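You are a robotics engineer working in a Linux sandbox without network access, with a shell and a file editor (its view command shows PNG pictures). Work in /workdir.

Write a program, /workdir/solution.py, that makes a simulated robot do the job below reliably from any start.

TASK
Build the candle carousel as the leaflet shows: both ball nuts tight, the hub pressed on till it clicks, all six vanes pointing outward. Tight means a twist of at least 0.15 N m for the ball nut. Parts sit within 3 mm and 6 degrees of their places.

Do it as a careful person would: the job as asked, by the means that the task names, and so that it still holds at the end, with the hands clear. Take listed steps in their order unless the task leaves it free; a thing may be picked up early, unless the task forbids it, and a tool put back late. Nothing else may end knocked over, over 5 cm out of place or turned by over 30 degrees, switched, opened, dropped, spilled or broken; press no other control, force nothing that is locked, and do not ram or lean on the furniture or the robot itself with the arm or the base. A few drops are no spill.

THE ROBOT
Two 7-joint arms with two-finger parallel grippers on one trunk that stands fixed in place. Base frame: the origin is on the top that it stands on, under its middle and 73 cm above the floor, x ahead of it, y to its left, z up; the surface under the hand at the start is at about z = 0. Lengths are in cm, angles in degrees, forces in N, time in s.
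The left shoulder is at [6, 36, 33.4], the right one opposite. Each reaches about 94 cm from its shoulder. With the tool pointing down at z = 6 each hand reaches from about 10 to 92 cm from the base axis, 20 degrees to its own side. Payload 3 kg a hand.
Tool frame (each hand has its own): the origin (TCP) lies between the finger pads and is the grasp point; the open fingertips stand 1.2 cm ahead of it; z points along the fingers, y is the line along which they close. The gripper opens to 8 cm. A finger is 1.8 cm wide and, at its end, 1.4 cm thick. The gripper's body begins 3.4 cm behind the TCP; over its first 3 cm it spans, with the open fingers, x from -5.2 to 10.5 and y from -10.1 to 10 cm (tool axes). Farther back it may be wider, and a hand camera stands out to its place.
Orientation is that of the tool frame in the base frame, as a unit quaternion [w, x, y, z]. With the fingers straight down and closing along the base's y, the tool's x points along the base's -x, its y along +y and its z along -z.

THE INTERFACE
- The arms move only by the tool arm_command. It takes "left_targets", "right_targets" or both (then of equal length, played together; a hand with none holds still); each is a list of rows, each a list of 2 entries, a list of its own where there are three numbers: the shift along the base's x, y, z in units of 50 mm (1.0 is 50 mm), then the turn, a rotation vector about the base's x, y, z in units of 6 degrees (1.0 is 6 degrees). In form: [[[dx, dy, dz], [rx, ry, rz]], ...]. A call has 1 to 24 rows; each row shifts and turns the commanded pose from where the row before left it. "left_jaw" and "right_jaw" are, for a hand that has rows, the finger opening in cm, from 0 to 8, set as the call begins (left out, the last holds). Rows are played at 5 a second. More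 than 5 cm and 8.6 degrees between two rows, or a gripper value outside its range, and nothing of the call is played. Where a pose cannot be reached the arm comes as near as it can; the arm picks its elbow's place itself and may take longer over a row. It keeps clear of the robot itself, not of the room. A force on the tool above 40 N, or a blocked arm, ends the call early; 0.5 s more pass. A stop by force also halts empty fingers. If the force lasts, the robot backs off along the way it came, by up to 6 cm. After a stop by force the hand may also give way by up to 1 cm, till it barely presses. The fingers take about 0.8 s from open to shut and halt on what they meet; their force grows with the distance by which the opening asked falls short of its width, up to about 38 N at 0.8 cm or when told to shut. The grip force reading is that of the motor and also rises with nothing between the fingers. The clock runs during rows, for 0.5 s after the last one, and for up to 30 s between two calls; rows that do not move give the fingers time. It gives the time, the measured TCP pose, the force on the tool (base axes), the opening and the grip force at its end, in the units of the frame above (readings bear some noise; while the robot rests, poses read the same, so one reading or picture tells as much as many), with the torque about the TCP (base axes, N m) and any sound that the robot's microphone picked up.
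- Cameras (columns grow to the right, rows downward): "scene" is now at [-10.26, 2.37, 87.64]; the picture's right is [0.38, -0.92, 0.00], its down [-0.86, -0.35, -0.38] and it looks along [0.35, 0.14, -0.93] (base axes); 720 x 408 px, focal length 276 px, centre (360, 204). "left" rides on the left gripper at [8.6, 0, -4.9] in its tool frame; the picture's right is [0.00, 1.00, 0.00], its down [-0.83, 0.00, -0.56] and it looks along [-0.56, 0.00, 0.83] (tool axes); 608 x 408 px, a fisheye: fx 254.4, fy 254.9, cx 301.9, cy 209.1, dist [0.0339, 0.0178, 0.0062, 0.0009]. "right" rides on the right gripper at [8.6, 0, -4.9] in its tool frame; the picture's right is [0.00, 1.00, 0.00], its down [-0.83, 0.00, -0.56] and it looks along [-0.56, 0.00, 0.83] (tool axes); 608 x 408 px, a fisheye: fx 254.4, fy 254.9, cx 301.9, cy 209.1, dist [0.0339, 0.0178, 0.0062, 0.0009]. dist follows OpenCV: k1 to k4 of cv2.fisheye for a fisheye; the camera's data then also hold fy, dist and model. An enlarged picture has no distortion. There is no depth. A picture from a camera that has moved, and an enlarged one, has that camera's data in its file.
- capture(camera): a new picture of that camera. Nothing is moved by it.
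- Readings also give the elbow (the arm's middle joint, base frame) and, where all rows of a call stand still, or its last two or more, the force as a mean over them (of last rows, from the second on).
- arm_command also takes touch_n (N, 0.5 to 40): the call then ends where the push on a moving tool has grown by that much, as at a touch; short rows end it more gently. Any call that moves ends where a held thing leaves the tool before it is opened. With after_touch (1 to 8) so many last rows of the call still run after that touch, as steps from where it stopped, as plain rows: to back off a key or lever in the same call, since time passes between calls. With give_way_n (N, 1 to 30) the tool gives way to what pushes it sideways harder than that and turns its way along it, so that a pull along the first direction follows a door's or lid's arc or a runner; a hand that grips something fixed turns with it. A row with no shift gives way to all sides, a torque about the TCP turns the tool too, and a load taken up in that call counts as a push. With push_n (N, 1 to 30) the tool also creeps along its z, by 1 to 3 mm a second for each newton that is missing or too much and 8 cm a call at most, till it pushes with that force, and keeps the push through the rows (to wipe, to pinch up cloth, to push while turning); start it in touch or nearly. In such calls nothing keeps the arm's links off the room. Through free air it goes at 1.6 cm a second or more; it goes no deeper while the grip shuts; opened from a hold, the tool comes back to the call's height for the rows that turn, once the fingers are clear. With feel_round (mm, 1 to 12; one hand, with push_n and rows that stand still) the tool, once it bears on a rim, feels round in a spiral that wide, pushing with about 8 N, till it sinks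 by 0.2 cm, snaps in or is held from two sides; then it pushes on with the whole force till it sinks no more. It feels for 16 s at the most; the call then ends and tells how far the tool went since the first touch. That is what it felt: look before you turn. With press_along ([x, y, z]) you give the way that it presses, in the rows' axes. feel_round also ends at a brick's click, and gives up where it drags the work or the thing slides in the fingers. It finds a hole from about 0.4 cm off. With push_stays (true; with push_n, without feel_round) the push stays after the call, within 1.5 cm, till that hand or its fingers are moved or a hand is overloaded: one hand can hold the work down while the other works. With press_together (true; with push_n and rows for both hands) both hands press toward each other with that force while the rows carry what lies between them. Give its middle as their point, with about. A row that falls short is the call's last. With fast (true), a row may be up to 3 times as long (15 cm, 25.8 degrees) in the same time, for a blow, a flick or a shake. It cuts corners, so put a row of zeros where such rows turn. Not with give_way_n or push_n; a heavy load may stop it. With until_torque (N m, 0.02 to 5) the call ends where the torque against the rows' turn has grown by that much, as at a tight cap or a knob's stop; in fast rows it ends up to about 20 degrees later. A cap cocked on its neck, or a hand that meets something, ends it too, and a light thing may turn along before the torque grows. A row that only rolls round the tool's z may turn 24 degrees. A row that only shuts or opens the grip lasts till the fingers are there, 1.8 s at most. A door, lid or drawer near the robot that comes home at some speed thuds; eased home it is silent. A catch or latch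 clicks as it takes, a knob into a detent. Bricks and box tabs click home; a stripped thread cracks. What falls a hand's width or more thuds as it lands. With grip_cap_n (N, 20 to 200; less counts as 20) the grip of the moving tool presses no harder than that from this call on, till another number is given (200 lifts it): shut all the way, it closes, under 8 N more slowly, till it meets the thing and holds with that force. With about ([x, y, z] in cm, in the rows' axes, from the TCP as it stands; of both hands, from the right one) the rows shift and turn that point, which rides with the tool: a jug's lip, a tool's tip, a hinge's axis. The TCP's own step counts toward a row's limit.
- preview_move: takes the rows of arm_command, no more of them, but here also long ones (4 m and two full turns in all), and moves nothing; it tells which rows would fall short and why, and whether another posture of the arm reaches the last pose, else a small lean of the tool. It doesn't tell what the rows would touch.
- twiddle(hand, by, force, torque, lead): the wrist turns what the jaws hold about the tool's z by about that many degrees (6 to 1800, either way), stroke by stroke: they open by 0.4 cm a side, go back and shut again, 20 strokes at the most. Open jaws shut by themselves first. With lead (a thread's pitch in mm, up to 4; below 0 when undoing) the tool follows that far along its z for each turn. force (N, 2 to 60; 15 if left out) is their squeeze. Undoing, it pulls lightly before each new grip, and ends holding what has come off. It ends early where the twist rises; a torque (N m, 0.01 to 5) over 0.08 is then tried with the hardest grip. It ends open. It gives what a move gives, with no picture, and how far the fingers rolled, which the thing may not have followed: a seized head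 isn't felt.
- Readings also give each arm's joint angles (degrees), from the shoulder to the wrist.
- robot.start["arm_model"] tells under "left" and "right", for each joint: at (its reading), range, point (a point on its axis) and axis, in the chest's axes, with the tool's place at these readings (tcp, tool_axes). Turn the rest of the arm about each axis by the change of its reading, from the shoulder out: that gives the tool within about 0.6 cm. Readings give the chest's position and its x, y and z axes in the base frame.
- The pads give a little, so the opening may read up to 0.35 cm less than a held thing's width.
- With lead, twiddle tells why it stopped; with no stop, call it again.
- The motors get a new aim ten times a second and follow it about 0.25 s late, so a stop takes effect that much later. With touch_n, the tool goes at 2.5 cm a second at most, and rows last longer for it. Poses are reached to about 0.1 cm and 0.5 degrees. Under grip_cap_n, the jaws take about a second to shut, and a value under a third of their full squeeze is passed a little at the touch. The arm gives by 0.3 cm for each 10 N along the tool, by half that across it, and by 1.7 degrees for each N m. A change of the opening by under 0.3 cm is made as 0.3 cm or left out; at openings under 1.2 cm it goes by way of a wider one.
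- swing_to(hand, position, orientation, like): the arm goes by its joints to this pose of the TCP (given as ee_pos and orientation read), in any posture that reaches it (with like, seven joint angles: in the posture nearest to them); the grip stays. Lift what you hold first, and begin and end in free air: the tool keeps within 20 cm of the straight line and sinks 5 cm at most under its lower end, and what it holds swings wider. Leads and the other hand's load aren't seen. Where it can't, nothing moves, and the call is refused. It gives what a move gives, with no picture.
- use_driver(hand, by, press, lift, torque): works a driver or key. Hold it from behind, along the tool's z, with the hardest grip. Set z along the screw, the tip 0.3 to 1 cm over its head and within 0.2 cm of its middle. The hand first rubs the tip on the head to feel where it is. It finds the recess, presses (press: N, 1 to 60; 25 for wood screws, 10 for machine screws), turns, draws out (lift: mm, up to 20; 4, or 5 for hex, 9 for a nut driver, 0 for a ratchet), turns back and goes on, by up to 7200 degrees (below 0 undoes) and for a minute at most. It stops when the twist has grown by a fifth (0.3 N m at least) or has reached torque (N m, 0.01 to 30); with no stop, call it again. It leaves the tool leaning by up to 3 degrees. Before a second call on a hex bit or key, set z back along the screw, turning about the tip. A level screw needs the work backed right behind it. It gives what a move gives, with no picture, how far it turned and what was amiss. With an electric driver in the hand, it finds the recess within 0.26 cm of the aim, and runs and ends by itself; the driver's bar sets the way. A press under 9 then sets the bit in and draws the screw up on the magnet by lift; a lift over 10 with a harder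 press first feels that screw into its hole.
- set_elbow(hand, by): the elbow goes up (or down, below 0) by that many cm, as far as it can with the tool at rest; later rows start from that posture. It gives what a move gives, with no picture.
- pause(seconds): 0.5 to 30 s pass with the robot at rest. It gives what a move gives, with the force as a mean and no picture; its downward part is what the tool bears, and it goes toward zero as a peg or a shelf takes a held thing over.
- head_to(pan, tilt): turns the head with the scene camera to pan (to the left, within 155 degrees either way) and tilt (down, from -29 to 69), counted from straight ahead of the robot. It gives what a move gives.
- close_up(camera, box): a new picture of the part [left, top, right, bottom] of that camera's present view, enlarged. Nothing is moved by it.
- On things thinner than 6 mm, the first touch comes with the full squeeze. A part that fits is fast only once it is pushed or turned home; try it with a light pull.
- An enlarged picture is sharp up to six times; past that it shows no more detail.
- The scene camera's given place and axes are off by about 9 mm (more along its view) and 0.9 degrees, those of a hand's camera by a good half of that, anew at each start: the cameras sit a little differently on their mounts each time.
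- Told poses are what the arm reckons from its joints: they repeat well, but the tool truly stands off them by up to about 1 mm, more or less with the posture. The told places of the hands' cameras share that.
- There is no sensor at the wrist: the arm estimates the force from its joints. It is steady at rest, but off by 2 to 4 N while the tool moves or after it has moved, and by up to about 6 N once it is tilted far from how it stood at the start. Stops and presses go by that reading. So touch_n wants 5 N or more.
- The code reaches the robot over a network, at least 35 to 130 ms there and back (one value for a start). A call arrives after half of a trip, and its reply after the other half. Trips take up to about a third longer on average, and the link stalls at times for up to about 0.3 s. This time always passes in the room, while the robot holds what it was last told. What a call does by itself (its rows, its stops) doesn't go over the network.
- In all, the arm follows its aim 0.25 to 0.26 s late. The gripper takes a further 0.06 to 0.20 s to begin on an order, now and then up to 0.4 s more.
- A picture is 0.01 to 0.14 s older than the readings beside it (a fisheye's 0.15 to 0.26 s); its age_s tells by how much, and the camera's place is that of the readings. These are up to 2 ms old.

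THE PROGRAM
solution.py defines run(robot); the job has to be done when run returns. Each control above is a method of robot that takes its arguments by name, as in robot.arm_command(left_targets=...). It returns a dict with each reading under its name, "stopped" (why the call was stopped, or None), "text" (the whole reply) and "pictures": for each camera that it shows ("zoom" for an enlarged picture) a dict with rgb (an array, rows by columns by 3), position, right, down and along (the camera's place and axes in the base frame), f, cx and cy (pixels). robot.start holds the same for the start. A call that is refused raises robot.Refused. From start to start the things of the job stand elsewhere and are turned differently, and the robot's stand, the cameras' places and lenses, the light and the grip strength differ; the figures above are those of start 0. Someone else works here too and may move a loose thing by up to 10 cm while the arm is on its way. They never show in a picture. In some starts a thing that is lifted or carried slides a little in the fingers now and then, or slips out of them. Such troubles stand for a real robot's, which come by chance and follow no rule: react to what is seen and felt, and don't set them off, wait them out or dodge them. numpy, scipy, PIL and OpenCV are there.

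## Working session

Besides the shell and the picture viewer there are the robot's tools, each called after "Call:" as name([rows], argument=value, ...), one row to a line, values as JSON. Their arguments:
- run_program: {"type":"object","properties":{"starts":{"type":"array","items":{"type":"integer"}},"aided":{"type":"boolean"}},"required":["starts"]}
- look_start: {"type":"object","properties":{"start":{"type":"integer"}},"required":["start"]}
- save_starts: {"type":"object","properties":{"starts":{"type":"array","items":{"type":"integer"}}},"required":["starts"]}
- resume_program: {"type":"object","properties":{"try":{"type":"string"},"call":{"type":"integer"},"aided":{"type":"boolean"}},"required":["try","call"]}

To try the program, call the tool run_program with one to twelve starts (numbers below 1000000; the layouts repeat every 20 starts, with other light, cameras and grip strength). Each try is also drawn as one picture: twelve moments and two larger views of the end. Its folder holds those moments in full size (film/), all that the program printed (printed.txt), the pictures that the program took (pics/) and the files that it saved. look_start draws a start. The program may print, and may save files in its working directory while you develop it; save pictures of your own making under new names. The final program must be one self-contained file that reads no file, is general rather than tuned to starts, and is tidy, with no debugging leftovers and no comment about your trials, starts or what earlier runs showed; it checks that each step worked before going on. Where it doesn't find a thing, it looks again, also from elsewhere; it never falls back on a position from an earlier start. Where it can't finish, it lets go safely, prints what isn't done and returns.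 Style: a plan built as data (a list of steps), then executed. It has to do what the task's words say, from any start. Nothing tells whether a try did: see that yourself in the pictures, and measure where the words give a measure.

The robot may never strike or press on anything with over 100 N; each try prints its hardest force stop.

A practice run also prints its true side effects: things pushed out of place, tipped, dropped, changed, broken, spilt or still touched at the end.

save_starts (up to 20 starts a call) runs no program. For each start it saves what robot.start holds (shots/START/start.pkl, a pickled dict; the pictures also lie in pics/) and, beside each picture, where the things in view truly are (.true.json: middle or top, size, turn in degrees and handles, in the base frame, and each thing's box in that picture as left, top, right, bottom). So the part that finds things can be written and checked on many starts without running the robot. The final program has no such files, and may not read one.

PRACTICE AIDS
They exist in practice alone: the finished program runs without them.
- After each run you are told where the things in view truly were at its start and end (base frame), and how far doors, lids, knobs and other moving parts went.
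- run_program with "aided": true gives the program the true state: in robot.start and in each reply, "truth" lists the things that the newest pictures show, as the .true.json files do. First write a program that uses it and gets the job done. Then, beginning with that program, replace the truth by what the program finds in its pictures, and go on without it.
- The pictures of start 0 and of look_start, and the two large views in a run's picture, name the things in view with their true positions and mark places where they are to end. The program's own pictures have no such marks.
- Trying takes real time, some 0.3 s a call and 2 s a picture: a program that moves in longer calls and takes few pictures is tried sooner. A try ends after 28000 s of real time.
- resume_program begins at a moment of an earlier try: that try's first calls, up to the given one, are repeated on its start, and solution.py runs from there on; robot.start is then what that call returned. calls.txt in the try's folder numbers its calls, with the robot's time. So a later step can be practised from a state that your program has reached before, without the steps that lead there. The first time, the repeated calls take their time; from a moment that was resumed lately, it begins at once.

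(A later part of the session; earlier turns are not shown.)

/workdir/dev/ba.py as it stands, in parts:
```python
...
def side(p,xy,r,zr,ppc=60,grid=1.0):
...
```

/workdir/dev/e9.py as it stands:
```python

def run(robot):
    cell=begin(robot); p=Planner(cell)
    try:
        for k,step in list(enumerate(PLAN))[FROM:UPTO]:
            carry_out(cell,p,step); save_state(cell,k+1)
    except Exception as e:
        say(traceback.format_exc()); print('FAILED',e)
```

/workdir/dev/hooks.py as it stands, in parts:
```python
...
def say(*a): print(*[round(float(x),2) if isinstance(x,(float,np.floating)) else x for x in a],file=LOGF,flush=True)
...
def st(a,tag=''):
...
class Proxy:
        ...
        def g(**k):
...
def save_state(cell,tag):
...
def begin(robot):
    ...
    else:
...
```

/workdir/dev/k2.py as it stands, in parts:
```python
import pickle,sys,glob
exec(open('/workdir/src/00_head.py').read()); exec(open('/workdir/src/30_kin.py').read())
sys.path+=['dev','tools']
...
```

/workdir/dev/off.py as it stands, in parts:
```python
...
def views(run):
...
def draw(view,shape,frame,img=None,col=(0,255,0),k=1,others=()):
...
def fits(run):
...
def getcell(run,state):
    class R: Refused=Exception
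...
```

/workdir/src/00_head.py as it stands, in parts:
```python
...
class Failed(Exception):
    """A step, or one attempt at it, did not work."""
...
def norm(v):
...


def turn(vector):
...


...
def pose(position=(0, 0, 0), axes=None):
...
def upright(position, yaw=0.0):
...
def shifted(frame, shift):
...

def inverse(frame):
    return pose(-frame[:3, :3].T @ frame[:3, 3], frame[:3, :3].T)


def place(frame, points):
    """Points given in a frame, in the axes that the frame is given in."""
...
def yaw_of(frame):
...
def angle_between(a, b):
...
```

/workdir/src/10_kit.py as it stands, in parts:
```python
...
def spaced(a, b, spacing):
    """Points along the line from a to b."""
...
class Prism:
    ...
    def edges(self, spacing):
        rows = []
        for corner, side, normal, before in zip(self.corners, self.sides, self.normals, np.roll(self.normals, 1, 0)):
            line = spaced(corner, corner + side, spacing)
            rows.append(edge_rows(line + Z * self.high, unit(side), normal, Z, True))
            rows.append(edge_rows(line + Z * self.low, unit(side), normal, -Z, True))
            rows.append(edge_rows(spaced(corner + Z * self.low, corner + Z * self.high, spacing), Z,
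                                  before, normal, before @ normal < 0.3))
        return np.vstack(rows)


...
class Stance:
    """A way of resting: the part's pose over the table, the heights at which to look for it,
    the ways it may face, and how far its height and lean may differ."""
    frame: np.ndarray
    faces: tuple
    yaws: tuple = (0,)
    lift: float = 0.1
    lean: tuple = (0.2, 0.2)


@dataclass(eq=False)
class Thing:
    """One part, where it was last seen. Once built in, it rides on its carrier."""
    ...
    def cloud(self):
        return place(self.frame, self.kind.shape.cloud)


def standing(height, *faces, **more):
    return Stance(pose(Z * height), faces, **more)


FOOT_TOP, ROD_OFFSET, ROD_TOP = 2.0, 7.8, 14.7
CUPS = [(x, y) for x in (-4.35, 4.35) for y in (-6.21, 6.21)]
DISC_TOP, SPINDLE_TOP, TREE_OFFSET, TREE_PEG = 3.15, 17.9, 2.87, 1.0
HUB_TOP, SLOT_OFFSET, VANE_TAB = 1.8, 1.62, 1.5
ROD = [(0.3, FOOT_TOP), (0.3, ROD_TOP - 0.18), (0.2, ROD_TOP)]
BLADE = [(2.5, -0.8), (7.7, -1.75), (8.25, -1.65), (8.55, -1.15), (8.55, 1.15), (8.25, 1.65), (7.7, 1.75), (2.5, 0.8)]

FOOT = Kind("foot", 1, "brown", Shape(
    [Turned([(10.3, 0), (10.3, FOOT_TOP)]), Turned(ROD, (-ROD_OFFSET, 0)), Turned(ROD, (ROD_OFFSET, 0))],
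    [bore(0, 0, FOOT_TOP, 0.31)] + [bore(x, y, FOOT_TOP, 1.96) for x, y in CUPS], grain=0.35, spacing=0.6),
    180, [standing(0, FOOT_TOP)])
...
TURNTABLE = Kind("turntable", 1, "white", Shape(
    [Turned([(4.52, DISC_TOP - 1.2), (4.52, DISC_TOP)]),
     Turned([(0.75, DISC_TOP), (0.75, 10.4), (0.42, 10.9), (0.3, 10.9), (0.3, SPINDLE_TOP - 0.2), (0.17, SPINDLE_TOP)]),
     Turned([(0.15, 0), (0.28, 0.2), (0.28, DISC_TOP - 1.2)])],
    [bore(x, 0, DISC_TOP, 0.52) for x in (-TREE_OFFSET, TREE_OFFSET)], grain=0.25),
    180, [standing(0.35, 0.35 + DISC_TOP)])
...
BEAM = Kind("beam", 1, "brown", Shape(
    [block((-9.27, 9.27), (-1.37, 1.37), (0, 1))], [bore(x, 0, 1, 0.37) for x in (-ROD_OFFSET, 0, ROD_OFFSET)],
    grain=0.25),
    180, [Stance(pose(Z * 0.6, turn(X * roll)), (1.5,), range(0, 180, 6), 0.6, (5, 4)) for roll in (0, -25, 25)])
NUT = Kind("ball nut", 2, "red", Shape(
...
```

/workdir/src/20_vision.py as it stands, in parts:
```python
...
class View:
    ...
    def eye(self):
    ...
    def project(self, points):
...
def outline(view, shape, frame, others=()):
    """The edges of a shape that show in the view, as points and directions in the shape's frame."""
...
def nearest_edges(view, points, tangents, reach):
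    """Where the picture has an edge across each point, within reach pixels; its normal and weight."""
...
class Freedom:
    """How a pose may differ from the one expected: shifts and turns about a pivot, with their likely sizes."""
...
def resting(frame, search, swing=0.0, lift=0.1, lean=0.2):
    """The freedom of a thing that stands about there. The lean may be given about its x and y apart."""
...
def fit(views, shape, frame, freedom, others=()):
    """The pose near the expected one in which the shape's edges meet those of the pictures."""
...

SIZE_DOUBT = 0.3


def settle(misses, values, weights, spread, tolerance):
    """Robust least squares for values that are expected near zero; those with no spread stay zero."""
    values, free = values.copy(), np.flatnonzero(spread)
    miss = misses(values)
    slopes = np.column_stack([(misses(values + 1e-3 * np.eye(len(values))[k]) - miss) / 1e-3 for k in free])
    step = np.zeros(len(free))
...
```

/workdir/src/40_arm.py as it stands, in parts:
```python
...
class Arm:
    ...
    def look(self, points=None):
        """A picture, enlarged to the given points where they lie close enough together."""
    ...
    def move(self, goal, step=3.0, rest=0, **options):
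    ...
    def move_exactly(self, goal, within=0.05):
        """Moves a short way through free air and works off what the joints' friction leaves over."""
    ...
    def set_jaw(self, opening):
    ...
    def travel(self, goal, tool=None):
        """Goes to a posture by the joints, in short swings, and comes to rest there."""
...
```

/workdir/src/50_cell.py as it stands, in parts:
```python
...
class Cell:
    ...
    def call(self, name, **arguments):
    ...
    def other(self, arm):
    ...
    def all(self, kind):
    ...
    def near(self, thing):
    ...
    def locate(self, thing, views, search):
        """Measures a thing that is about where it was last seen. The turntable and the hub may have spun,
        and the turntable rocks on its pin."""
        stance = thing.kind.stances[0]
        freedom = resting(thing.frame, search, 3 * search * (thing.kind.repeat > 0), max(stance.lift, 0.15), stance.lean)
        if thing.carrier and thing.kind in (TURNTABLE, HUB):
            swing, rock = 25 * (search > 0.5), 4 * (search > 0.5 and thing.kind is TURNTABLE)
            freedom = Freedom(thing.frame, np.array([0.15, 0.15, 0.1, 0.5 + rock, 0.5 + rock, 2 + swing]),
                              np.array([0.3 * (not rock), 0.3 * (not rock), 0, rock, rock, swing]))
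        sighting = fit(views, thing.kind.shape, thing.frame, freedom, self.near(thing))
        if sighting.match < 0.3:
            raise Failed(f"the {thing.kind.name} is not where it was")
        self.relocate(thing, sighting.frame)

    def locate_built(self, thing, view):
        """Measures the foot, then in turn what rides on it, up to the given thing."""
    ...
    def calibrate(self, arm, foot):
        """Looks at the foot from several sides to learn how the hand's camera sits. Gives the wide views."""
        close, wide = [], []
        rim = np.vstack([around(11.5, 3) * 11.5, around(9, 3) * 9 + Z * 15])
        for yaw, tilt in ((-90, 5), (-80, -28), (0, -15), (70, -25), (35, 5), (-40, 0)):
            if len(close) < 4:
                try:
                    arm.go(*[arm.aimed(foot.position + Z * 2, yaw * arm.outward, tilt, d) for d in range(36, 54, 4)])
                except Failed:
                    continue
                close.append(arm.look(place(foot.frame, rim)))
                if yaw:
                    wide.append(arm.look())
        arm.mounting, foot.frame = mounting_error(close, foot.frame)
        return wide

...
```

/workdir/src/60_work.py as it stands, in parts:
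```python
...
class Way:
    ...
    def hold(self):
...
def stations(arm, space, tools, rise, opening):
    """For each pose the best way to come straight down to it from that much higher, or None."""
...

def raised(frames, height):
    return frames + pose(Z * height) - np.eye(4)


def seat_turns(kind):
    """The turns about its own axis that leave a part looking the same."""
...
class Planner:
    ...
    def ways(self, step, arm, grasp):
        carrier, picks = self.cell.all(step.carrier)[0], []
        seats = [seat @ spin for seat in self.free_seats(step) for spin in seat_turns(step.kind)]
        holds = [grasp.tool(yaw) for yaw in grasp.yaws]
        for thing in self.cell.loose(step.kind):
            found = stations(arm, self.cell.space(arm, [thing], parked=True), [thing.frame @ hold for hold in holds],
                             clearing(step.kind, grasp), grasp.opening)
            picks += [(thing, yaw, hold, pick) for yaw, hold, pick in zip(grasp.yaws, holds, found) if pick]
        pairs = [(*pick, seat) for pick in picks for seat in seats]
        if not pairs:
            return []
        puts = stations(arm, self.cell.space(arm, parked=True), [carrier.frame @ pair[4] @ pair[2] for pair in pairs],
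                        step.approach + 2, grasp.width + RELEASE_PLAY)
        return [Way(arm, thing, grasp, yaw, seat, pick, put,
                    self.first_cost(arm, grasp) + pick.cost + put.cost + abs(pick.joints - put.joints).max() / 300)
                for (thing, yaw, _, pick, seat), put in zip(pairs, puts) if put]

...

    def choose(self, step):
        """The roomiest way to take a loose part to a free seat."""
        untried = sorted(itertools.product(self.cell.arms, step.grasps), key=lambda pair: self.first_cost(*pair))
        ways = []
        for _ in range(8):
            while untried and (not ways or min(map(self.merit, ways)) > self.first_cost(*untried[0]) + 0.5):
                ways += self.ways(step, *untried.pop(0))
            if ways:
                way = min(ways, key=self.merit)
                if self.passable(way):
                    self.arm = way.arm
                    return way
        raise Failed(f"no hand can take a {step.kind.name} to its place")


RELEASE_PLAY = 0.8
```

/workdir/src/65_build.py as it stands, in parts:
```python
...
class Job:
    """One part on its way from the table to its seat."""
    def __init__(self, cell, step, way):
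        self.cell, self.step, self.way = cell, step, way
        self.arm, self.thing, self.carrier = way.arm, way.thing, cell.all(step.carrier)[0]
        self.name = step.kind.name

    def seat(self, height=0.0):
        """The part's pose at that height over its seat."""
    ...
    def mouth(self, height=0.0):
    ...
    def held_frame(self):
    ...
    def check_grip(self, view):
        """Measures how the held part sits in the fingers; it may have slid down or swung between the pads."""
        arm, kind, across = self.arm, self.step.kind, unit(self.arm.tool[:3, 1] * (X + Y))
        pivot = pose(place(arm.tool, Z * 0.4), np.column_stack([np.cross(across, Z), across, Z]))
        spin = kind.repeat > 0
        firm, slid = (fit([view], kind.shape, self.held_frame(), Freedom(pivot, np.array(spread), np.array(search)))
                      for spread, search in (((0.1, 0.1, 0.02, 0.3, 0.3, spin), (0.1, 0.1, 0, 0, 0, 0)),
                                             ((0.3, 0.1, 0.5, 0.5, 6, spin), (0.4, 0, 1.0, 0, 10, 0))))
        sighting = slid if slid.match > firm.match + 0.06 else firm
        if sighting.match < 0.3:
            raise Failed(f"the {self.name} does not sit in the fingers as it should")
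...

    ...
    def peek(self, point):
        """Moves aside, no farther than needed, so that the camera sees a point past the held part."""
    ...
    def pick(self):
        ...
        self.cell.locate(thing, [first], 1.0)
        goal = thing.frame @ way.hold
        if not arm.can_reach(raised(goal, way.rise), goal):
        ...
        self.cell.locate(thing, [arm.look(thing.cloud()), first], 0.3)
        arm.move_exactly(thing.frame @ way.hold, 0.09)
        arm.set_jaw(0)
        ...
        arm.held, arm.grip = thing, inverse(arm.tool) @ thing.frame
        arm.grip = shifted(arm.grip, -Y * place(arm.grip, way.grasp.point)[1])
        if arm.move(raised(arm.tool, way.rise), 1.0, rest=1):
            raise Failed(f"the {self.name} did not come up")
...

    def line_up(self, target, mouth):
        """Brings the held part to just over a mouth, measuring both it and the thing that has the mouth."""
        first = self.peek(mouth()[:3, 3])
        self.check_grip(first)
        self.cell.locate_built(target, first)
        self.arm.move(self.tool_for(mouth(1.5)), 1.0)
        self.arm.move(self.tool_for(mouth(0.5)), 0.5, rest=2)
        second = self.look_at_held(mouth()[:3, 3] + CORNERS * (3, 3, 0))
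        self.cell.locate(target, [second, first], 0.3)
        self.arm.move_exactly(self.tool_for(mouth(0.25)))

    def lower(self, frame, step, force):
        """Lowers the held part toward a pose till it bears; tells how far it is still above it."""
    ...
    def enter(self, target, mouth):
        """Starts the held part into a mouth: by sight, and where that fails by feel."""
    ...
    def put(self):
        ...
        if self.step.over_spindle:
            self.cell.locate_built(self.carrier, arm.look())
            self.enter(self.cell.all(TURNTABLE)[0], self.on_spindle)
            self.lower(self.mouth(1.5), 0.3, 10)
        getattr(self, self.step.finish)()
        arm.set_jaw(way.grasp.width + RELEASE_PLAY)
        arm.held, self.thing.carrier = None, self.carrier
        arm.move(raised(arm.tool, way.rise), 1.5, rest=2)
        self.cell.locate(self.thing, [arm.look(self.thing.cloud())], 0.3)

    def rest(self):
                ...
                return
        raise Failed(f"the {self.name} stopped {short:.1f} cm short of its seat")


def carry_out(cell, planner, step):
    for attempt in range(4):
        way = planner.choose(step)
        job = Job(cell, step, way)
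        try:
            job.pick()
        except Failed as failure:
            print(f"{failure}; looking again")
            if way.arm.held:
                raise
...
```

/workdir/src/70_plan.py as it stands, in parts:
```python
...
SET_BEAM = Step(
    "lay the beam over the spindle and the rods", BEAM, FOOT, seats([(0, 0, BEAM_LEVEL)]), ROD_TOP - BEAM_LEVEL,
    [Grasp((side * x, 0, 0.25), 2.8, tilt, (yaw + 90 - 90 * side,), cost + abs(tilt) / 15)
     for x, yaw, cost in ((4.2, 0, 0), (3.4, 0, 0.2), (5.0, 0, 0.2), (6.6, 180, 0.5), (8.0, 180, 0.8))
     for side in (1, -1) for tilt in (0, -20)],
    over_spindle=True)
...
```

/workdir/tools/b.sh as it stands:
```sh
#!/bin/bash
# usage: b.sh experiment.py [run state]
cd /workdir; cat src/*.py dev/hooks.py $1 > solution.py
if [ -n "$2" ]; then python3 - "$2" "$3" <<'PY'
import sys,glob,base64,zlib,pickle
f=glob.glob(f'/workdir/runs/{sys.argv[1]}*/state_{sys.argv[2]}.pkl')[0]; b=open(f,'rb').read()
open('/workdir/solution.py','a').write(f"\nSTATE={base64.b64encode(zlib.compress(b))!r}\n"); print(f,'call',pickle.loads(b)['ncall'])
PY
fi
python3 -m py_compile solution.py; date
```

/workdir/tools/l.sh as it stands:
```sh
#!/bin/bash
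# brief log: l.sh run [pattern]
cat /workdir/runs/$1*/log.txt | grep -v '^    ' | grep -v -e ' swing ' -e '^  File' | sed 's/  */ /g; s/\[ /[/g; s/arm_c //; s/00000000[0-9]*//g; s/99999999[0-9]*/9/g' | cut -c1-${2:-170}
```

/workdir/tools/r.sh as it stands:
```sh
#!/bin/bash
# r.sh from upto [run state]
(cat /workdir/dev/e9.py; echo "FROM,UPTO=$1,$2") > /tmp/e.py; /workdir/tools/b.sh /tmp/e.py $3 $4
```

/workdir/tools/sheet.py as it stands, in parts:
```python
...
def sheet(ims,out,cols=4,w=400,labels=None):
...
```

```bash
cd /workdir; python3 - <<'E'
s=open('src/10_kit.py').read()
s=s.replace('''    180, [Stance(pose(Z * 0.6, turn(X * roll)), (1.5,), range(0, 180, 6), 0.6, (5, 4)) for roll in (0, -25, 25)])''','''    180, [standing(0, 1.5, yaws=range(0, 180, 6), lift=0.8, lean=(3, 4), rolls=(0, -14, 14, -28, 28))])''')
s=s.replace('''    lean: tuple = (0.2, 0.2)
''','''    lean: tuple = (0.2, 0.2)
    rolls: tuple = (0,)
''')
s=s.replace('''    the ways it may face, and how far its height and lean may differ."""''','''    the ways it may face, how far its height and lean may differ, and how it may lean on its side."""''')
s=s.replace('''        return place(self.frame, self.kind.shape.cloud)

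''','''        return place(self.frame, self.kind.shape.cloud)

    def rolled_to(self, roll):
        """Its pose when turned about its middle till its y axis rises by that angle."""
        middle = pose(np.mean(self.kind.shape.bounds, 0))
        roll -= np.degrees(np.arcsin(self.frame[2, 1]))
        return self.frame @ middle @ pose(axes=turn(X * roll)) @ inverse(middle)

    def footing(self):
        """The pose that the fingers square up to: not on its side, and no lower than it can stand."""
        level = self.rolled_to(0)
        lowest = max(self.cloud()[:, 2].min(), self.kind.stances[0].frame[2, 3] - 0.05)
        return raised(level, lowest - place(level, self.kind.shape.cloud)[:, 2].min())

''',1)
open('src/10_kit.py','w').write(s)
s=open('src/60_work.py').read()
s=s.replace('''def raised(frames, height):
    return frames + pose(Z * height) - np.eye(4)


''','')
s=s.replace("[thing.frame @ hold for hold in holds]","[thing.footing() @ hold for hold in holds]")
s=s.replace('''    def choose(self, step):''','''    def spare_place(self, way):
        """A free spot on the table at which the hand can lay its part down: (the part's pose, the station)."""
        arm, cloud = way.arm, way.thing.kind.shape.cloud
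        space = self.cell.space(arm)
        taken = cKDTree(space.points[:, :2])
        spots = [upright((x, y, 0), yaw) for x in range(16, 48, 3) for y in range(-30, 46, 3) for yaw in range(0, 360, 30)]
        spots = [spot for spot in spots if taken.query(place(spot, cloud[::5])[:, :2])[0].min() > 3.5]
        spots.sort(key=lambda spot: norm((spot @ way.hold - arm.tool)[:3] * (8, 8, 8, 1)).sum())
        found = stations(arm, space, [spot @ way.hold for spot in spots[:150]], way.rise, way.grasp.opening)
        if not any(found):
            raise Failed(f"there is no room to lay the {way.thing.kind.name} down")
        return min(((spot, station) for spot, station in zip(spots, found) if station), key=lambda pair: pair[1].cost)

    def choose(self, step):''')
open('src/60_work.py','w').write(s)
s=open('src/00_head.py').read()
s=s.replace('''def inverse(frame):''','''def raised(frames, height):
    return frames + pose(Z * height) - np.eye(4)


def inverse(frame):''')
open('src/00_head.py','w').write(s)
s=open('src/50_cell.py').read()
s=s.replace('''        sighting = fit(views, thing.kind.shape, thing.frame, freedom, self.near(thing))
        if sighting.match < 0.3:''','''        starts = [thing.frame]
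        if thing.carrier is None and len(stance.rolls) > 1:
            starts += [thing.rolled_to(roll) for roll in stance.rolls]
        sighting = max((fit(views, thing.kind.shape, start, freedom, self.near(thing)) for start in starts),
                       key=lambda sighting: sighting.match)
        if sighting.match < 0.3:''')
open('src/50_cell.py','w').write(s)
s=open('src/65_build.py').read()
s=s.replace("goal = thing.frame @ way.hold","goal = thing.footing() @ way.hold").replace("arm.move_exactly(thing.frame @ way.hold, 0.09)","arm.move_exactly(thing.footing() @ way.hold, 0.09)")
s=s.replace("        arm.grip = shifted(arm.grip, -Y * place(arm.grip, way.grasp.point)[1])\n","        arm.grip = shifted(arm.grip, -Y * place(arm.grip, way.grasp.point + 0.25 * Z)[1])\n")
s=s.replace('''    def line_up(self, target, mouth):
        """Brings the held part to just over a mouth, measuring both it and the thing that has the mouth."""
        first = self.peek(mouth()[:3, 3])
        self.check_grip(first)
        self.cell.locate_built(target, first)
''','''    def askew(self):
        return angle_between(self.arm.grip[:3, 2], self.way.hold[2, :3]) > 9

    def lay_down(self, spot, station):
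        arm = self.arm
        arm.travel(station.joints, station.above)
        arm.move(raised(station.tool, -0.1), 0.3, touch_n=7)
        self.let_go(self.way.grasp.opening)
        self.thing.frame = spot
        self.cell.locate(self.thing, [arm.look()], 1.0)

    def let_go(self, opening):
        self.arm.set_jaw(opening)
        self.arm.held = None
        self.arm.move(raised(self.arm.tool, self.way.rise), 1.5, rest=2)

    def line_up(self, target, mouth):
        """Brings the held part to just over a mouth, measuring both it and the thing that has the mouth.
        A part that is already threaded on the spindle can't be moved aside for the first look."""
        first = self.arm.look() if self.threaded else self.peek(mouth()[:3, 3])
        self.check_grip(first)
        if not self.threaded:
            self.cell.locate_built(target, first)
''')
s=s.replace('''        self.cell.locate(target, [second, first], 0.3)
''','''        if not self.threaded:
            self.cell.locate(target, [second, first], 0.3)
''')
s=s.replace('''            self.cell.locate_built(self.carrier, arm.look())
            self.enter(self.cell.all(TURNTABLE)[0], self.on_spindle)
''','''            self.enter(self.cell.all(TURNTABLE)[0], self.on_spindle)
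            self.threaded = True
''')
s=s.replace('''        arm.set_jaw(way.grasp.width + RELEASE_PLAY)
        arm.held, self.thing.carrier = None, self.carrier
        arm.move(raised(arm.tool, way.rise), 1.5, rest=2)
''','''        self.let_go(way.grasp.width + RELEASE_PLAY)
        self.thing.carrier = self.carrier
''')
s=s.replace("        self.name = step.kind.name\n","        self.name, self.threaded = step.kind.name, False\n")
s=s.replace('''            continue
        return job.put()''','''            continue
        if not job.askew():
            return job.put()
        job.lay_down(*planner.spare_place(way))''')
open('src/65_build.py','w').write(s)
E
cat > /tmp/e.py <<'E'
def run(robot):
    cell=begin(robot); p=Planner(cell)
    b=cell.all(BEAM)[0]; b.frame=b.rolled_to(0)
    def put(s): raise Failed('stop before put')
    Job.put=put
    try: carry_out(cell,p,SET_BEAM)
    except Exception as e:
        say(traceback.format_exc()); print('FAILED',e)
E
tools/b.sh /tmp/e.py 015_start4 0
```

```text
/workdir/runs/015_start4/state_0.pkl call 43
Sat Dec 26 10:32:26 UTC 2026
```

Call:
resume_program(try="015_start4", call=43)

```text
start 4: the program ran to its end; ended at 98 s after 34 calls; force stops 0; side effects: carousel beam is still touched; picture: runs/019_start4/film.png
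truly, at the start (base frame, cm): carousel foot middle [29.2, 5.4, 7.4], turned -104.0 degrees; tall tealight middle [22.5, -11.4, 1.0], turned -55.0 degrees; tall tealight middle [10.1, -8.3, 1.0], turned -94.0 degrees; tall tealight middle [12.0, -18.5, 1.0], turned -65.0 degrees; tall tealight middle [24.1, -33.6, 1.0], turned -84.0 degrees; turntable with spindle middle [42.5, -13.0, 9.3], turned -90.0 degrees; turned tree middle [39.0, -22.7, 3.5], turned -90.0 degrees; turned pillar middle [31.8, -11.3, 5.3], turned -81.0 degrees; turned tree middle [39.0, -28.3, 3.5], turned -90.0 degrees; turned pillar middle [29.5, -19.1, 5.3], turned -79.0 degrees; cross beam middle [43.2, 31.5, 1.1], turned -106.0 degrees; wooden vane middle [24.5, 39.9, 1.9], turned -90.0 degrees; wooden vane middle [29.7, 39.9, 1.9], turned -90.0 degrees; wooden vane middle [34.9, 39.9, 1.9], turned -90.0 degrees; wooden vane middle [24.5, 25.9, 1.9], turned -90.0 degrees; wooden vane middle [29.7, 25.9, 1.9], turned -90.0 degrees
truly, at the end (base frame, cm): carousel foot middle [29.2, 5.4, 7.4], turned -104.0 degrees; tall tealight middle [22.5, -11.4, 1.0], turned -55.0 degrees; tall tealight middle [10.1, -8.3, 1.0], turned -94.0 degrees; tall tealight middle [12.0, -18.5, 1.0], turned -65.0 degrees; tall tealight middle [24.1, -33.6, 1.0], turned -84.0 degrees; turntable with spindle middle [42.5, -13.0, 9.3], turned -90.0 degrees; turned tree middle [39.0, -22.7, 3.5], turned -90.0 degrees; turned pillar middle [31.8, -11.3, 5.3], turned -81.0 degrees; turned tree middle [39.0, -28.3, 3.5], turned -90.0 degrees; turned pillar middle [29.5, -19.1, 5.3], turned -79.0 degrees; cross beam middle [46.2, 44.9, 4.0], turned -120.0 degrees; wooden vane middle [24.5, 39.9, 1.9], turned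 -90.0 degrees; wooden vane middle [29.7, 39.9, 1.9], turned -90.0 degrees; wooden vane middle [34.9, 39.9, 1.9], turned -90.0 degrees; wooden vane middle [24.5, 25.9, 1.9], turned -90.0 degrees; wooden vane middle [29.7, 25.9, 1.9], turned -90.0 degrees
FAILED stop before put
```

```bash
cd /workdir; tools/l.sh 019_start4 150 | cut -c1-130 | head -75
```

```text
WAY beam [43.19 31.45 0.68] left tilt 0 yaws -106 -104 cost 0.82 0.47 0.0 [15. 11. 0. 160. 0. 9. -91.] [58. -12. 0. 151. 0. 41. -4
 #44 l 2 {'left_jaw': 4.19} t 49.1 [29.17 5.07 33.39] F [1.4 0.5 -0.8] g 4.21 
 fit beam [0] m 0.76 [43.3 31.34 0.31] d [0.12 -0.11 -0.37] [-0. -0.6 -0.1] lean 0.56
 fit beam [0] m 0.75 [43.3 31.34 0.31] d [0.11 -0.11 -0.37] [0.2 -0.2 -0.1] lean 0.18
 fit beam [0] m 0.82 [43.45 31.35 0.42] d [0.15 -0.07 -0.28] [1. 2.6 -0.1] lean 11.24
 fit beam [0] m 0.79 [43.25 31.48 0.41] d [0.18 -0. -0.29] [-2.1 -8. -0.1] lean 5.75
 fit beam [0] m 0.77 [43.53 31.3 0.32] d [0.12 -0.09 -0.42] [-0.5 -0.7 -0.1] lean 28.78
 fit beam [0] m 0.55 [42.79 30.25 0.44] d [-0.17 -1.26 -0.3 ] [0.2 0.2 -0.1] lean 28.21
 #50 l 1 t 58.5 [41.98 26.64 5.02] F [0.7 -0.5 1. ] g 4.21 
 #51 l 9 {'touch_n': 8} t 60.9 [42.02 26.52 1.88] F [0.2 0. 0.3] g 4.21 
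 fit beam [1, 0] m 0.76 [43.44 31.24 0.3 ] d [-0.01 -0.11 -0.11] [-0.4 -1. 0. ] lean 12.28
 fit beam [1, 0] m 0.72 [43.42 31.55 0.18] d [0.06 0.17 -0.23] [-0.9 -2.7 0. ] lean 2.87
 fit beam [1, 0] m 0.77 [43.45 31.24 0.31] d [-0.03 -0.1 -0.12] [0.3 1.5 0. ] lean 12.44
 fit beam [1, 0] m 0.61 [43.18 31.3 0.32] d [-0.06 -0.11 -0.1 ] [-1.2 -3.7 0. ] lean 10.14
 fit beam [1, 0] m 0.77 [43.53 31.34 0.41] d [-0.06 0.03 -0.05] [-0.4 -0.3 0. ] lean 28.41
 fit beam [1, 0] m 0.53 [43.14 31.35 0.4 ] d [0.01 -0.09 -0.06] [-0.9 -2.4 0. ] lean 25.43
 #53 l 3 t 63.3 [41.96 26.58 1.39] F [0.2 0.4 0.3] g 4.21 
 #54 l 3 t 64.5 [41.96 26.57 1.39] F [0.2 0.2 0.3] g 4.21 
 #55 l 3 t 65.7 [41.94 26.63 1.43] F [0.5 0.6 -0.2] g 4.21 
 #56 l 2 {'left_jaw': 0.0} t 67.1 [41.94 26.63 1.42] F [0.4 0.6 -0.1] g 2.77 
 #57 l 5 t 68.7 [41.84 26.61 5.04] F [-0.1 1.1 -1.8] g 2.77 
 fit beam [2] m 0.83 [43.51 31.26 4.03] d [0.09 -0.05 -0.01] [-0.3 -0.5 0. ] lean 28.97
 fit beam [2] m 0.84 [43.52 31.27 4.04] d [0.09 -0.05 0.01] [-0.4 -0.9 0. ] lean 29.34
 #61 l 13 {'touch_n': 7} t 76.0 [43.5 40.69 1.39] F [1.2 1. -0.5] g 2.77 in row 13 (left hand): the force on the tool changed by a
 #62 l 2 {'left_jaw': 4.19} t 77.2 [43.49 40.69 1.39] F [1. 0.7 -1.1] g 4.17 
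 #63 l 5 t 78.8 [43.46 40.66 4.97] F [-0.2 0. 0. ] g 4.17 
 fit beam [3] m 0.97 [46.39 44.83 -0.18] d [0.39 -0.17 -0.18] [-0. -0.6 0.1] lean 0.58
 fit beam [3] m 0.97 [46.39 44.83 -0.18] d [0.39 -0.17 -0.18] [-0. -0.6 0.1] lean 0.58
 fit beam [3] m 0.91 [46.49 44.75 -0.17] d [0.39 -0.19 -0.19] [2.4 4. 0.1] lean 9.35
 fit beam [3] m 0.95 [46.34 44.89 -0.1 ] d [0.44 -0.17 -0.12] [-4.5 -8.4 0.1] lean 4.5
 fit beam [3] m 0.89 [46.55 44.76 -0.09] d [0.35 -0.12 -0.15] [7.5 12.6 0.1] lean 13.32
 fit beam [3] m 0.57 [46.28 44.96 -0.1 ] d [0.48 -0.16 -0.16] [-1.1 -1.9 0.1] lean 25.83
WAY beam [46.39 44.83 -0.18] left tilt 0 yaws 60 -104 cost 0.36 0.07 0.0 [-9. 19. -6. 147. 7. 14. 39.] [57. -13. 1. 152. 0. 41. -4
 #65 l 2 {'left_jaw': 4.19} t 81.3 [43.46 40.66 4.96] F [0. 0.1 -0.2] g 4.17 
 fit beam [4] m 0.96 [46.32 44.98 -0.18] d [-0.07 0.16 -0. ] [-0.3 0.1 0. ] lean 0.56
 fit beam [4] m 0.96 [46.32 44.99 -0.18] d [-0.07 0.16 -0. ] [-0.4 -0.1 0. ] lean 0.31
 fit beam [4] m 0.93 [46.38 44.91 -0.09] d [-0.12 0.14 0.07] [3.5 6.8 -0. ] lean 6.38
 fit beam [4] m 0.89 [46.2 45.04 -0.13] d [-0.08 0.15 0.03] [-2.8 -4.2 0. ] lean 9.0
 fit beam [4] m 0.58 [46.43 44.83 -0.1 ] d [-0.16 0.12 0.01] [0.8 1.1 -0. ] lean 26.64
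 fit beam [4] m 0.89 [46.16 45.03 -0.08] d [-0.02 0.09 0.04] [-8.4 -14.2 -0. ] lean 11.51
 #71 l 1 t 89.9 [48.44 48.64 4.93] F [0.2 0.5 -0.6] g 4.17 
 #72 l 9 {'touch_n': 8} t 92.3 [48.41 48.61 1.57] F [0.6 1.1 -0.4] g 4.17 
 fit beam [5, 4] m 0.9 [46.27 45.04 -0.24] d [-0.05 0.06 -0.06] [1.6 2.3 0. ] lean 2.29
 fit beam [5, 4] m 0.9 [46.27 45.04 -0.24] d [-0.04 0.06 -0.06] [1.5 2. 0. ] lean 2.49
 fit beam [5, 4] m 0.72 [46.35 44.88 -0.09] d [-0.07 -0.04 0.07] [2.2 3.9 -0. ] lean 9.5
 fit beam [5, 4] m 0.85 [46.18 45.07 -0.19] d [-0.03 0.03 -0.02] [-1.8 -3.3 0. ] lean 10.23
 fit beam [5, 4] m 0.47 [46.35 44.79 -0.03] d [-0.17 -0.08 0.08] [2.4 3.9 0. ] lean 23.45
 fit beam [5, 4] m 0.55 [46.02 44.98 -0.02] d [-0.09 -0.13 0.1 ] [0.9 1.6 0. ] lean 29.82
 #74 l 3 t 94.6 [48.42 48.7 1.4 ] F [0.7 0.9 1.4] g 4.17 
 #75 l 2 {'left_jaw': 0.0} t 95.8 [48.41 48.7 1.4 ] F [0.7 0.9 1.3] g 2.73 
 #76 l 5 t 97.4 [48.35 48.7 4.96] F [0.3 1.2 -0.5] g 2.73 
 fit beam [6] m 0.87 [46.19 45.08 3.33] d [-0.03 0.04 0.02] [-0.1 0. 0.2] lean 2.5
 fit beam [6] m 0.87 [46.19 45.08 3.33] d [-0.03 0.04 0.02] [-0.2 -0. 0.2] lean 2.43
Traceback (most recent call last):
<run_path>.Failed: stop before put
```

```bash
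cd /workdir; cat > /tmp/t.py <<'E'
exec(open('/workdir/dev/off.py').read())
V=views('019_start4'); F=fits('019_start4')
f=[f for f in F if f['ids']==[2]][-1]; g=[f for f in F if f['ids']==[6]][-1]
ims=[]
for v,fr in ((V[2],f['frame']),(V[6],g['frame'])):
    print(v.rgb.shape)
    im=draw(v,BEAM.shape,fr,k=2); ims.append(im[600:1216,300:916])
sheet(ims,'/tmp/a.png',2,616,list('ab'))
E
python3 /tmp/t.py
```

```text
(608, 608, 3)
(608, 608, 3)
```

View /tmp/a.png

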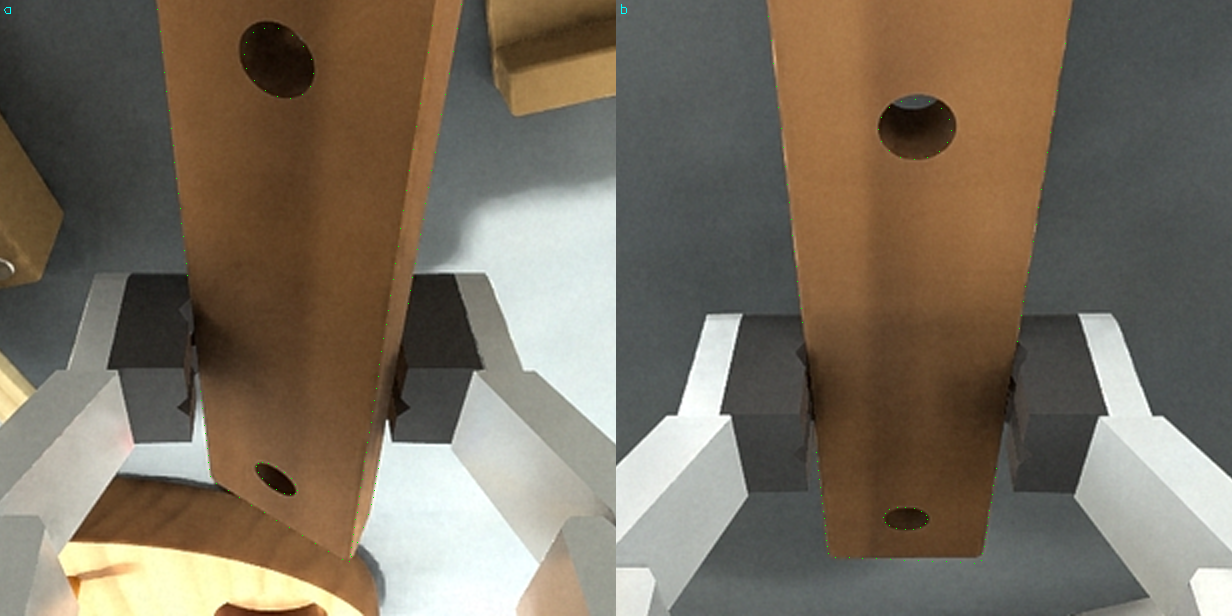

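```bash
cd /workdir; cat > /tmp/t.py <<'E'
exec(open('/workdir/dev/off.py').read())
from scipy.optimize import least_squares
# joint fit: per-camera mounting, per-start foot xy/yaw (z=0), shared radial/vertical corrections per feature class
data=[];x0=[];idx={}
for run in ('015_start3','015_start4'):
    cell=getcell(run,0); V=views(run); foot=cell.all(FOOT)[0].frame; foot=upright(foot[:3,3]*(1,1,0),yaw_of(foot))
    for v in V[:16]:
        if v.dist is None and v.meta['call']<44:
            m={a.side:a.mounting for a in cell.arms}[v.meta['side']]; v.camera=v.told@m
            s=fit([v],FOOT.shape,foot,resting(foot,0.3,1,0.3,0.3))
            p,t=outline(v,FOOT.shape,s.frame,[k for k in cell.things if k.kind is not FOOT])
            px,n,w=nearest_edges(v,place(s.frame,p),t@s.frame[:3,:3].T,3)
            data.append((run,v.meta['side'],v,foot,m,p,px,n,w))
print(len(data))
cams=sorted({d[:2] for d in data}); runs=sorted({d[0] for d in data})
def deform(p,q):
    r=norm(p[:,:2]); p=p.copy(); rim=r>10.2; top=p[:,2]>1.99; bot=p[:,2]<0.01
    p[rim&top,:2]*=1+q[0]/10.3; p[rim&bot,:2]*=1+q[1]/10.3; p[rim&~top&~bot,:2]*=1+q[1]/10.3
    cup=(~rim)&(abs(p[:,1])>3)
    c=np.sign(p[cup,:2])*(4.35,6.21); p[cup,:2]=c*(1+q[2]/7.58)+(p[cup,:2]-c)*(1+q[3]/1.96)
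    rod=(~rim)&(abs(p[:,1])<1)&(abs(p[:,0])>5); p[rod,0]+=np.sign(p[rod,0])*q[4]; p[rod&(p[:,2]>14.4),2]+=q[6]
    p[top&(p[:,2]<2.01),2]+=q[5]
    return p
def res(x,fixq=None):
    q=x[:7] if fixq is None else fixq; out=[]
    for run,side,v,foot,m,p,px,n,w in data:
        c=x[7+6*cams.index((run,side)):][:6]; f=x[7+6*len(cams)+3*cams.index((run,side)):][:3]
        v.camera=v.told@m@pose(c[:3],turn(c[3:]))
        out.append(np.sum((v.project(place(upright(foot[:3,3]+(f[0],f[1],0),yaw_of(foot)+f[2]),deform(p,q)))-px)*n,1)*np.sqrt(w))
    return np.r_[np.concatenate(out),x[:7]*0.5]
x=np.zeros(7+9*len(cams))
for fq in (np.zeros(7),None):
    r=least_squares(lambda x:res(x,fq),x,loss='cauchy',f_scale=0.6); print(r.cost,np.median(abs(r.fun)),'Rtop Rbot cupR cupr rod top rodtop',r.x[:7]); print(r.x[7:7+6*len(cams)].reshape(-1,6))
E
python3 /tmp/t.py
```

```text
16
572.9050979955701 0.215265734560808 Rtop Rbot cupR cupr rod top rodtop [0. 0. 0. 0. 0. 0. 0.]
[[ 0.01 -0.02 -0.02 -0.03 -0.02  0.06]
 [ 0.02  0.01  0.04  0.04 -0.03 -0.01]
 [-0.03  0.04 -0.06  0.02  0.04 -0.11]
 [ 0.03 -0.03 -0.02 -0.05 -0.04  0.12]]
465.3383241277005 0.18712289512891314 Rtop Rbot cupR cupr rod top rodtop [ 0.31  0.29  0.22  0.06  0.21 -0.02  0.28]
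[[ 0.03 -0.04 -1.18 -0.05 -0.05  0.12]
 [ 0.01  0.01 -1.11  0.03 -0.04 -0.  ]
 [ 0.    0.05 -1.22  0.   -0.02  0.03]
 [ 0.04 -0.03 -1.19 -0.03 -0.05  0.07]]
```

```bash
cd /workdir; python3 - <<'E'
s=open('src/10_kit.py').read()
s=s.replace("line = spaced(corner, corner + side, spacing)\n","line = spaced(corner, corner + side, max(spacing, norm(side) / 24))\n")
s=s.replace('''(-ROD_OFFSET, 0, ROD_OFFSET)],
    grain=0.25),''','''(-ROD_OFFSET, 0, ROD_OFFSET)]),''')
open('src/10_kit.py','w').write(s)
E
cat > /tmp/t.py <<'E'
exec(open('/workdir/dev/off.py').read())
from scipy.spatial.transform import Rotation as R
for run,sets in (('019_start4',([0],[1,0],[3],[4],[5,4])),('018_start3',([20],[23],[24,23]))):
  V=views(run); F=fits(run)
  for ids in sets:
    f=[f for f in F if f['ids']==ids and f['name']=='beam'][0]; th=Thing(BEAM,f['start']); st=BEAM.stances[0]
    out=[]
    for roll in st.rolls:
        fr=th.rolled_to(roll); s=fit([V[i] for i in ids],BEAM.shape,fr,resting(th.frame,1.0 if len(ids)==1 else 0.3,3 if len(ids)==1 else 1,st.lift,(6,4)))
        out.append((round(s.match,2),*R.from_matrix(s.frame[:3,:3]).as_euler('xyz',degrees=True).round(1)[:2].tolist(),round(s.frame[2,3],2)))
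    print(ids,sorted(out)[::-1])
E
python3 /tmp/t.py | sed 's/np.float64//g; s/[()]\([-0-9.]*\))/\1/g'
```

```text
[0] [(np.float320.86, -28.3, 0.3, 0.33), (np.float320.86, -28.6, 0.3, 0.34), (np.float320.86, -29.0, 0.3, 0.35), (np.float320.48, 7.9, -0.4, 0.46), (np.float320.38, 28.1, -0.2, 1.75)]
[1, 0] [(np.float320.76, -28.5, 0.2, 0.42), (np.float320.51, -12.9, 0.4, 0.33), (np.float320.39, 10.1, 0.3, 0.33), (np.float320.39, -8.4, 1.2, 0.15), (np.float320.35, 30.0, -0.1, 0.5)]
[3] [(np.float320.97, 1.8, -0.5, -0.11), (np.float320.97, 0.5, -0.5, -0.13), (np.float320.97, -0.5, -0.4, -0.15), (np.float320.97, -0.9, -0.4, -0.16), (np.float320.97, -1.5, -0.4, -0.16)]
[4] [(np.float320.95, 1.6, 0.1, -0.18), (np.float320.95, 0.2, 0.2, -0.17), (np.float320.95, -0.9, 0.2, -0.16), (np.float320.95, -1.5, 0.2, -0.15), (np.float320.95, -2.5, 0.2, -0.14)]
[5, 4] [(np.float320.9, 0.9, -0.1, -0.23), (np.float320.89, -0.2, -0.0, -0.22), (np.float320.87, 2.1, -0.1, -0.23), (np.float320.82, 4.5, -0.2, -0.24), (np.float320.42, -19.3, 0.1, -0.1)]
[20] [(np.float320.95, 2.3, 0.2, -0.02), (np.float320.95, 1.2, 0.2, -0.04), (np.float320.95, 0.2, 0.2, -0.05), (np.float320.95, -0.3, 0.1, -0.05), (np.float320.95, -1.1, 0.1, -0.06)]
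[23] [(np.float320.96, 1.7, 0.0, -0.14), (np.float320.96, 0.5, 0.0, -0.15), (np.float320.96, -1.8, -0.0, -0.16), (np.float320.95, -2.7, -0.1, -0.16), (np.float320.94, 3.3, 0.0, -0.13)]
[24, 23] [(np.float320.85, 3.4, -0.2, -0.16), (np.float320.84, 2.5, -0.2, -0.16), (np.float320.84, 0.2, -0.1, -0.19), (np.float320.37, 30.4, -0.4, 0.17), (np.float320.28, -23.9, -0.5, 0.03)]
```

```bash
cd /workdir; python3 - <<'E'
s=open('src/50_cell.py').read()
s=s.replace('''        starts = [thing.frame]
        if thing.carrier is None and len(stance.rolls) > 1:
            starts += [thing.rolled_to(roll) for roll in stance.rolls]
        sighting = max((fit(views, thing.kind.shape, start, freedom, self.near(thing)) for start in starts),
                       key=lambda sighting: sighting.match)
''','''        starts = [thing.rolled_to(roll) for roll in stance.rolls if thing.carrier is None and search > 0.5]
        sighting = plainest(fit(views, thing.kind.shape, start, freedom, self.near(thing)) for start in starts or [thing.frame])
''')
open('src/50_cell.py','w').write(s)
s=open('src/20_vision.py').read()
s=s.replace('''SIZE_DOUBT = 0.3
''','''SIZE_DOUBT = 0.3


def plainest(sightings):
    """The first of the sightings that is about as good as the best."""
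    sightings = list(sightings)
    return next(one for one in sightings if one.match > max(other.match for other in sightings) - 0.06)
''')
open('src/20_vision.py','w').write(s)
s=open('src/65_build.py').read()
s=s.replace('''        firm, slid = (fit([view], kind.shape, self.held_frame(), Freedom(pivot, np.array(spread), np.array(search)))
                      for spread, search in (((0.1, 0.1, 0.02, 0.3, 0.3, spin), (0.1, 0.1, 0, 0, 0, 0)),
                                             ((0.3, 0.1, 0.5, 0.5, 6, spin), (0.4, 0, 1.0, 0, 10, 0))))
        sighting = slid if slid.match > firm.match + 0.06 else firm
''','''        firm = Freedom(pivot, np.array([0.1, 0.1, 0.02, 0.3, 0.3, spin]), np.array([0.1, 0.1, 0, 0, 0, 0]))
        slid = Freedom(pivot, np.array([0.3, 0.1, 0.5, 0.5, 6, spin]), np.array([0.4, 0, 1.0, 0, 10, 0]))
        sighting = plainest(fit([view], kind.shape, self.held_frame(), freedom) for freedom in (firm, slid))
''')
s+='''
'''
s=s.replace('''        raise Failed(f"the {self.name} stopped {short:.1f} cm short of its seat")
''','''        raise Failed(f"the {self.name} stopped {short:.1f} cm short of its seat")

    def screw(self):
        arm = self.arm
        self.line_up(self.carrier, self.mouth)
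        self.lower(self.seat(), 0.1, 5)
        save_state(self.cell, 'nut')
        for _ in range(5):
            reply = self.cell.call("twiddle", hand=arm.side, by=1080, force=20, torque=0.25, lead=1.0)
            arm.look(self.thing.cloud())
            say(reply["text"][-400:])
''')
open('src/65_build.py','w').write(s.rstrip()+'\n')
s=open('src/10_kit.py').read()
s=s.replace("lift=0.8, lean=(3, 4)","lift=0.8, lean=(4, 4)")
open('src/10_kit.py','w').write(s)
E
tools/r.sh 9 11 018_start3 9
```

```text
/workdir/runs/018_start3/state_9.pkl call 327
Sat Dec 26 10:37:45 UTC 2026
```

Call:
resume_program(try="018_start3", call=327)

```text
start 3: the program ran to its end; ended at 532 s after 27 calls; force stops 0; side effects: carousel beam is still touched; picture: runs/020_start3/film.png
truly, at the start (base frame, cm): carousel foot middle [31.6, 5.5, 7.4], turned -97.0 degrees; tall tealight middle [21.9, -10.1, 1.0], turned -84.0 degrees; tall tealight middle [15.1, -13.7, 1.0], turned -111.0 degrees; tall tealight middle [17.4, -22.4, 1.0], turned -119.0 degrees; tall tealight middle [22.1, -30.4, 1.0], turned -79.0 degrees; turntable with spindle middle [42.5, -13.0, 9.3], turned -90.0 degrees; turned tree middle [39.0, -22.7, 3.5], turned -90.0 degrees; turned pillar middle [33.6, -10.8, 5.3], turned -100.0 degrees; turned tree middle [39.0, -28.3, 3.5], turned -90.0 degrees; turned pillar middle [28.9, -15.9, 5.3], turned -77.0 degrees; cross beam middle [42.0, 30.3, 0.5], turned -82.0 degrees; wooden vane middle [24.5, 39.9, 1.9], turned -90.0 degrees; wooden vane middle [29.7, 39.9, 1.9], turned -90.0 degrees; wooden vane middle [34.9, 39.9, 1.9], turned -90.0 degrees; wooden vane middle [24.5, 25.9, 1.9], turned -90.0 degrees; wooden vane middle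 [29.7, 25.9, 1.9], turned -90.0 degrees
truly, at the end (base frame, cm): carousel foot middle [31.6, 5.4, 7.4], turned -96.0 degrees; tall tealight middle [38.2, 9.1, 2.2], turned -75.0 degrees; tall tealight middle [37.4, 0.4, 2.2], turned 33.0 degrees; tall tealight middle [25.0, 1.7, 2.2], turned -140.0 degrees; tall tealight middle [22.1, -30.4, 1.0], turned -79.0 degrees; turntable with spindle middle [31.6, 5.4, 9.5], turned -99.0 degrees; turned tree middle [28.7, 5.9, 5.7], turned 126.0 degrees; turned pillar middle [30.8, -2.4, 7.3], turned -106.0 degrees; turned tree middle [34.4, 4.9, 5.7], turned -39.0 degrees; turned pillar middle [32.4, 13.2, 7.3], turned -96.0 degrees; cross beam middle [31.5, 5.4, 19.5], turned 84.0 degrees; wooden vane middle [24.5, 39.9, 1.9], turned -90.0 degrees; wooden vane middle [29.7, 39.9, 1.9], turned -90.0 degrees; wooden vane middle [34.9, 39.9, 1.9], turned -90.0 degrees; wooden vane middle [24.5, 25.9, 1.9], turned -90.0 degrees; wooden vane middle [29.7, 25.9, 1.9], turned -90.0 degrees
FAILED the turntable is not where it was
```

```bash
cd /workdir; tools/l.sh 020_start3 400 | grep -v -e ' r 3 t' -e ' l 3 t' | awk '/ fit /{print substr($0,1,110); next}{print}' | head -95
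```

```text
WAY beam [42.09 30.38 0.02] left tilt 0 yaws 98 -96 cost 1.12 0.61 0.04 [2. 11. 0. 163. 1. 6. 100.] [54. -10. -0. 149. -0. 41. -42.] cpu 2.58
 #328 l 2 {'left_jaw': 4.19} t 494.6 [32.29 13.28 15.67] F [1. -0.1 -0.7] g 4.21 
 fit beam [0] m 0.97 [41.99 30.4 -0.18] d [-0.03 0.03 -0.19] [0.1 0. -0. ] lean 0.02
 fit beam [0] m 0.96 [42.03 30.41 -0.18] d [-0.12 0.02 -0.21] [-1.4 11.2 -0. ] lean 2.73
 fit beam [0] m 0.96 [41.96 30.39 -0.16] d [0.05 0.04 -0.2 ] [1.8 -11.5 -0. ] lean 2.32
 fit beam [0] m 0.85 [42.11 30.4 -0.14] d [-0.15 0. -0.21] [-2.8 19.4 -0.1] lean 8.4
 fit beam [0] m 0.87 [41.89 30.34 -0.09] d [0.09 0.01 -0.17] [2.8 -20.1 0. ] lean 7.73
 #336 l 1 t 508.4 [41.35 34.54 4.97] F [1. 0. 0.1] g 4.21 
 #337 l 9 {'touch_n': 8} t 510.8 [41.45 34.56 1.63] F [0.9 -0.9 -0.3] g 4.21 
 fit beam [1, 0] m 0.87 [42.01 30.4 -0.17] d [0.01 -0. 0.01] [-0. -0.2 -0. ] lean 0.22
 #342 l 2 {'left_jaw': 0.0} t 516.2 [41.4 34.52 1.4 ] F [0. -1.1 -0.7] g 2.72 
 #343 l 5 t 517.8 [41.35 34.54 4.88] F [0.8 0.3 -1.4] g 2.72 
 fit beam [2] m 0.84 [41.95 30.43 3.31] d [-0. 0.02 0. ] [0.1 -0. 0. ] lean 0.2
 fit beam [2] m 0.84 [41.95 30.43 3.31] d [-0. 0.01 0.01] [0.1 0. 0. ] lean 0.19
 #350 l 6 t 528.4 [27.59 1.2 21.75] F [1.9 0.3 -1.5] g 2.72 
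 fit beam [3] m 0.92 [28.05 5.33 20.18] d [-0.01 0. 0. ] [0. -0. -0.] lean 0.1
 fit beam [3] m 0.92 [28.05 5.33 20.18] d [-0.01 0. -0. ] [0. -0.1 -0. ] lean 0.15
 fit foot [3] m 0.71 [31.56 5.34 -0.09] d [-0. -0.07 0.02] [0. 0.1 -0.1] lean 0.09
 fit turntable [3] m 0.88 [31.59 5.35 0.42] d [0.06 0.02 -0.04] [-0.1 -0.3 -8.2] lean 0.09
 #352 l 4 t 530.4 [31.25 1.23 21.44] F [-0.8 -0.6 0.2] g 2.72 
 #353 l 5 t 532.0 [31.08 1.18 20.41] F [1. 0.2 0.8] g 2.72 
 fit beam [4] m 0.72 [31.51 5.32 18.86] d [0.01 -0. 0.01] [0.2 -0. 0. ] lean 0.25
 fit beam [4] m 0.72 [31.5 5.31 18.85] d [0.01 -0.01 0. ] [0.2 0.1 0. ] lean 0.25
 fit turntable [4, 3] m 0.14 [31.61 5.34 0.43] d [0.02 -0. 0. ] [0. -0. 0.] lean 0.11
Traceback (most recent call last):
<run_path>.Failed: the turntable is not where it was
```

```bash
cd /workdir; python3 tools/ov.py 020_start3 2 608 '[3,4]'
```

```text
(no output)
```

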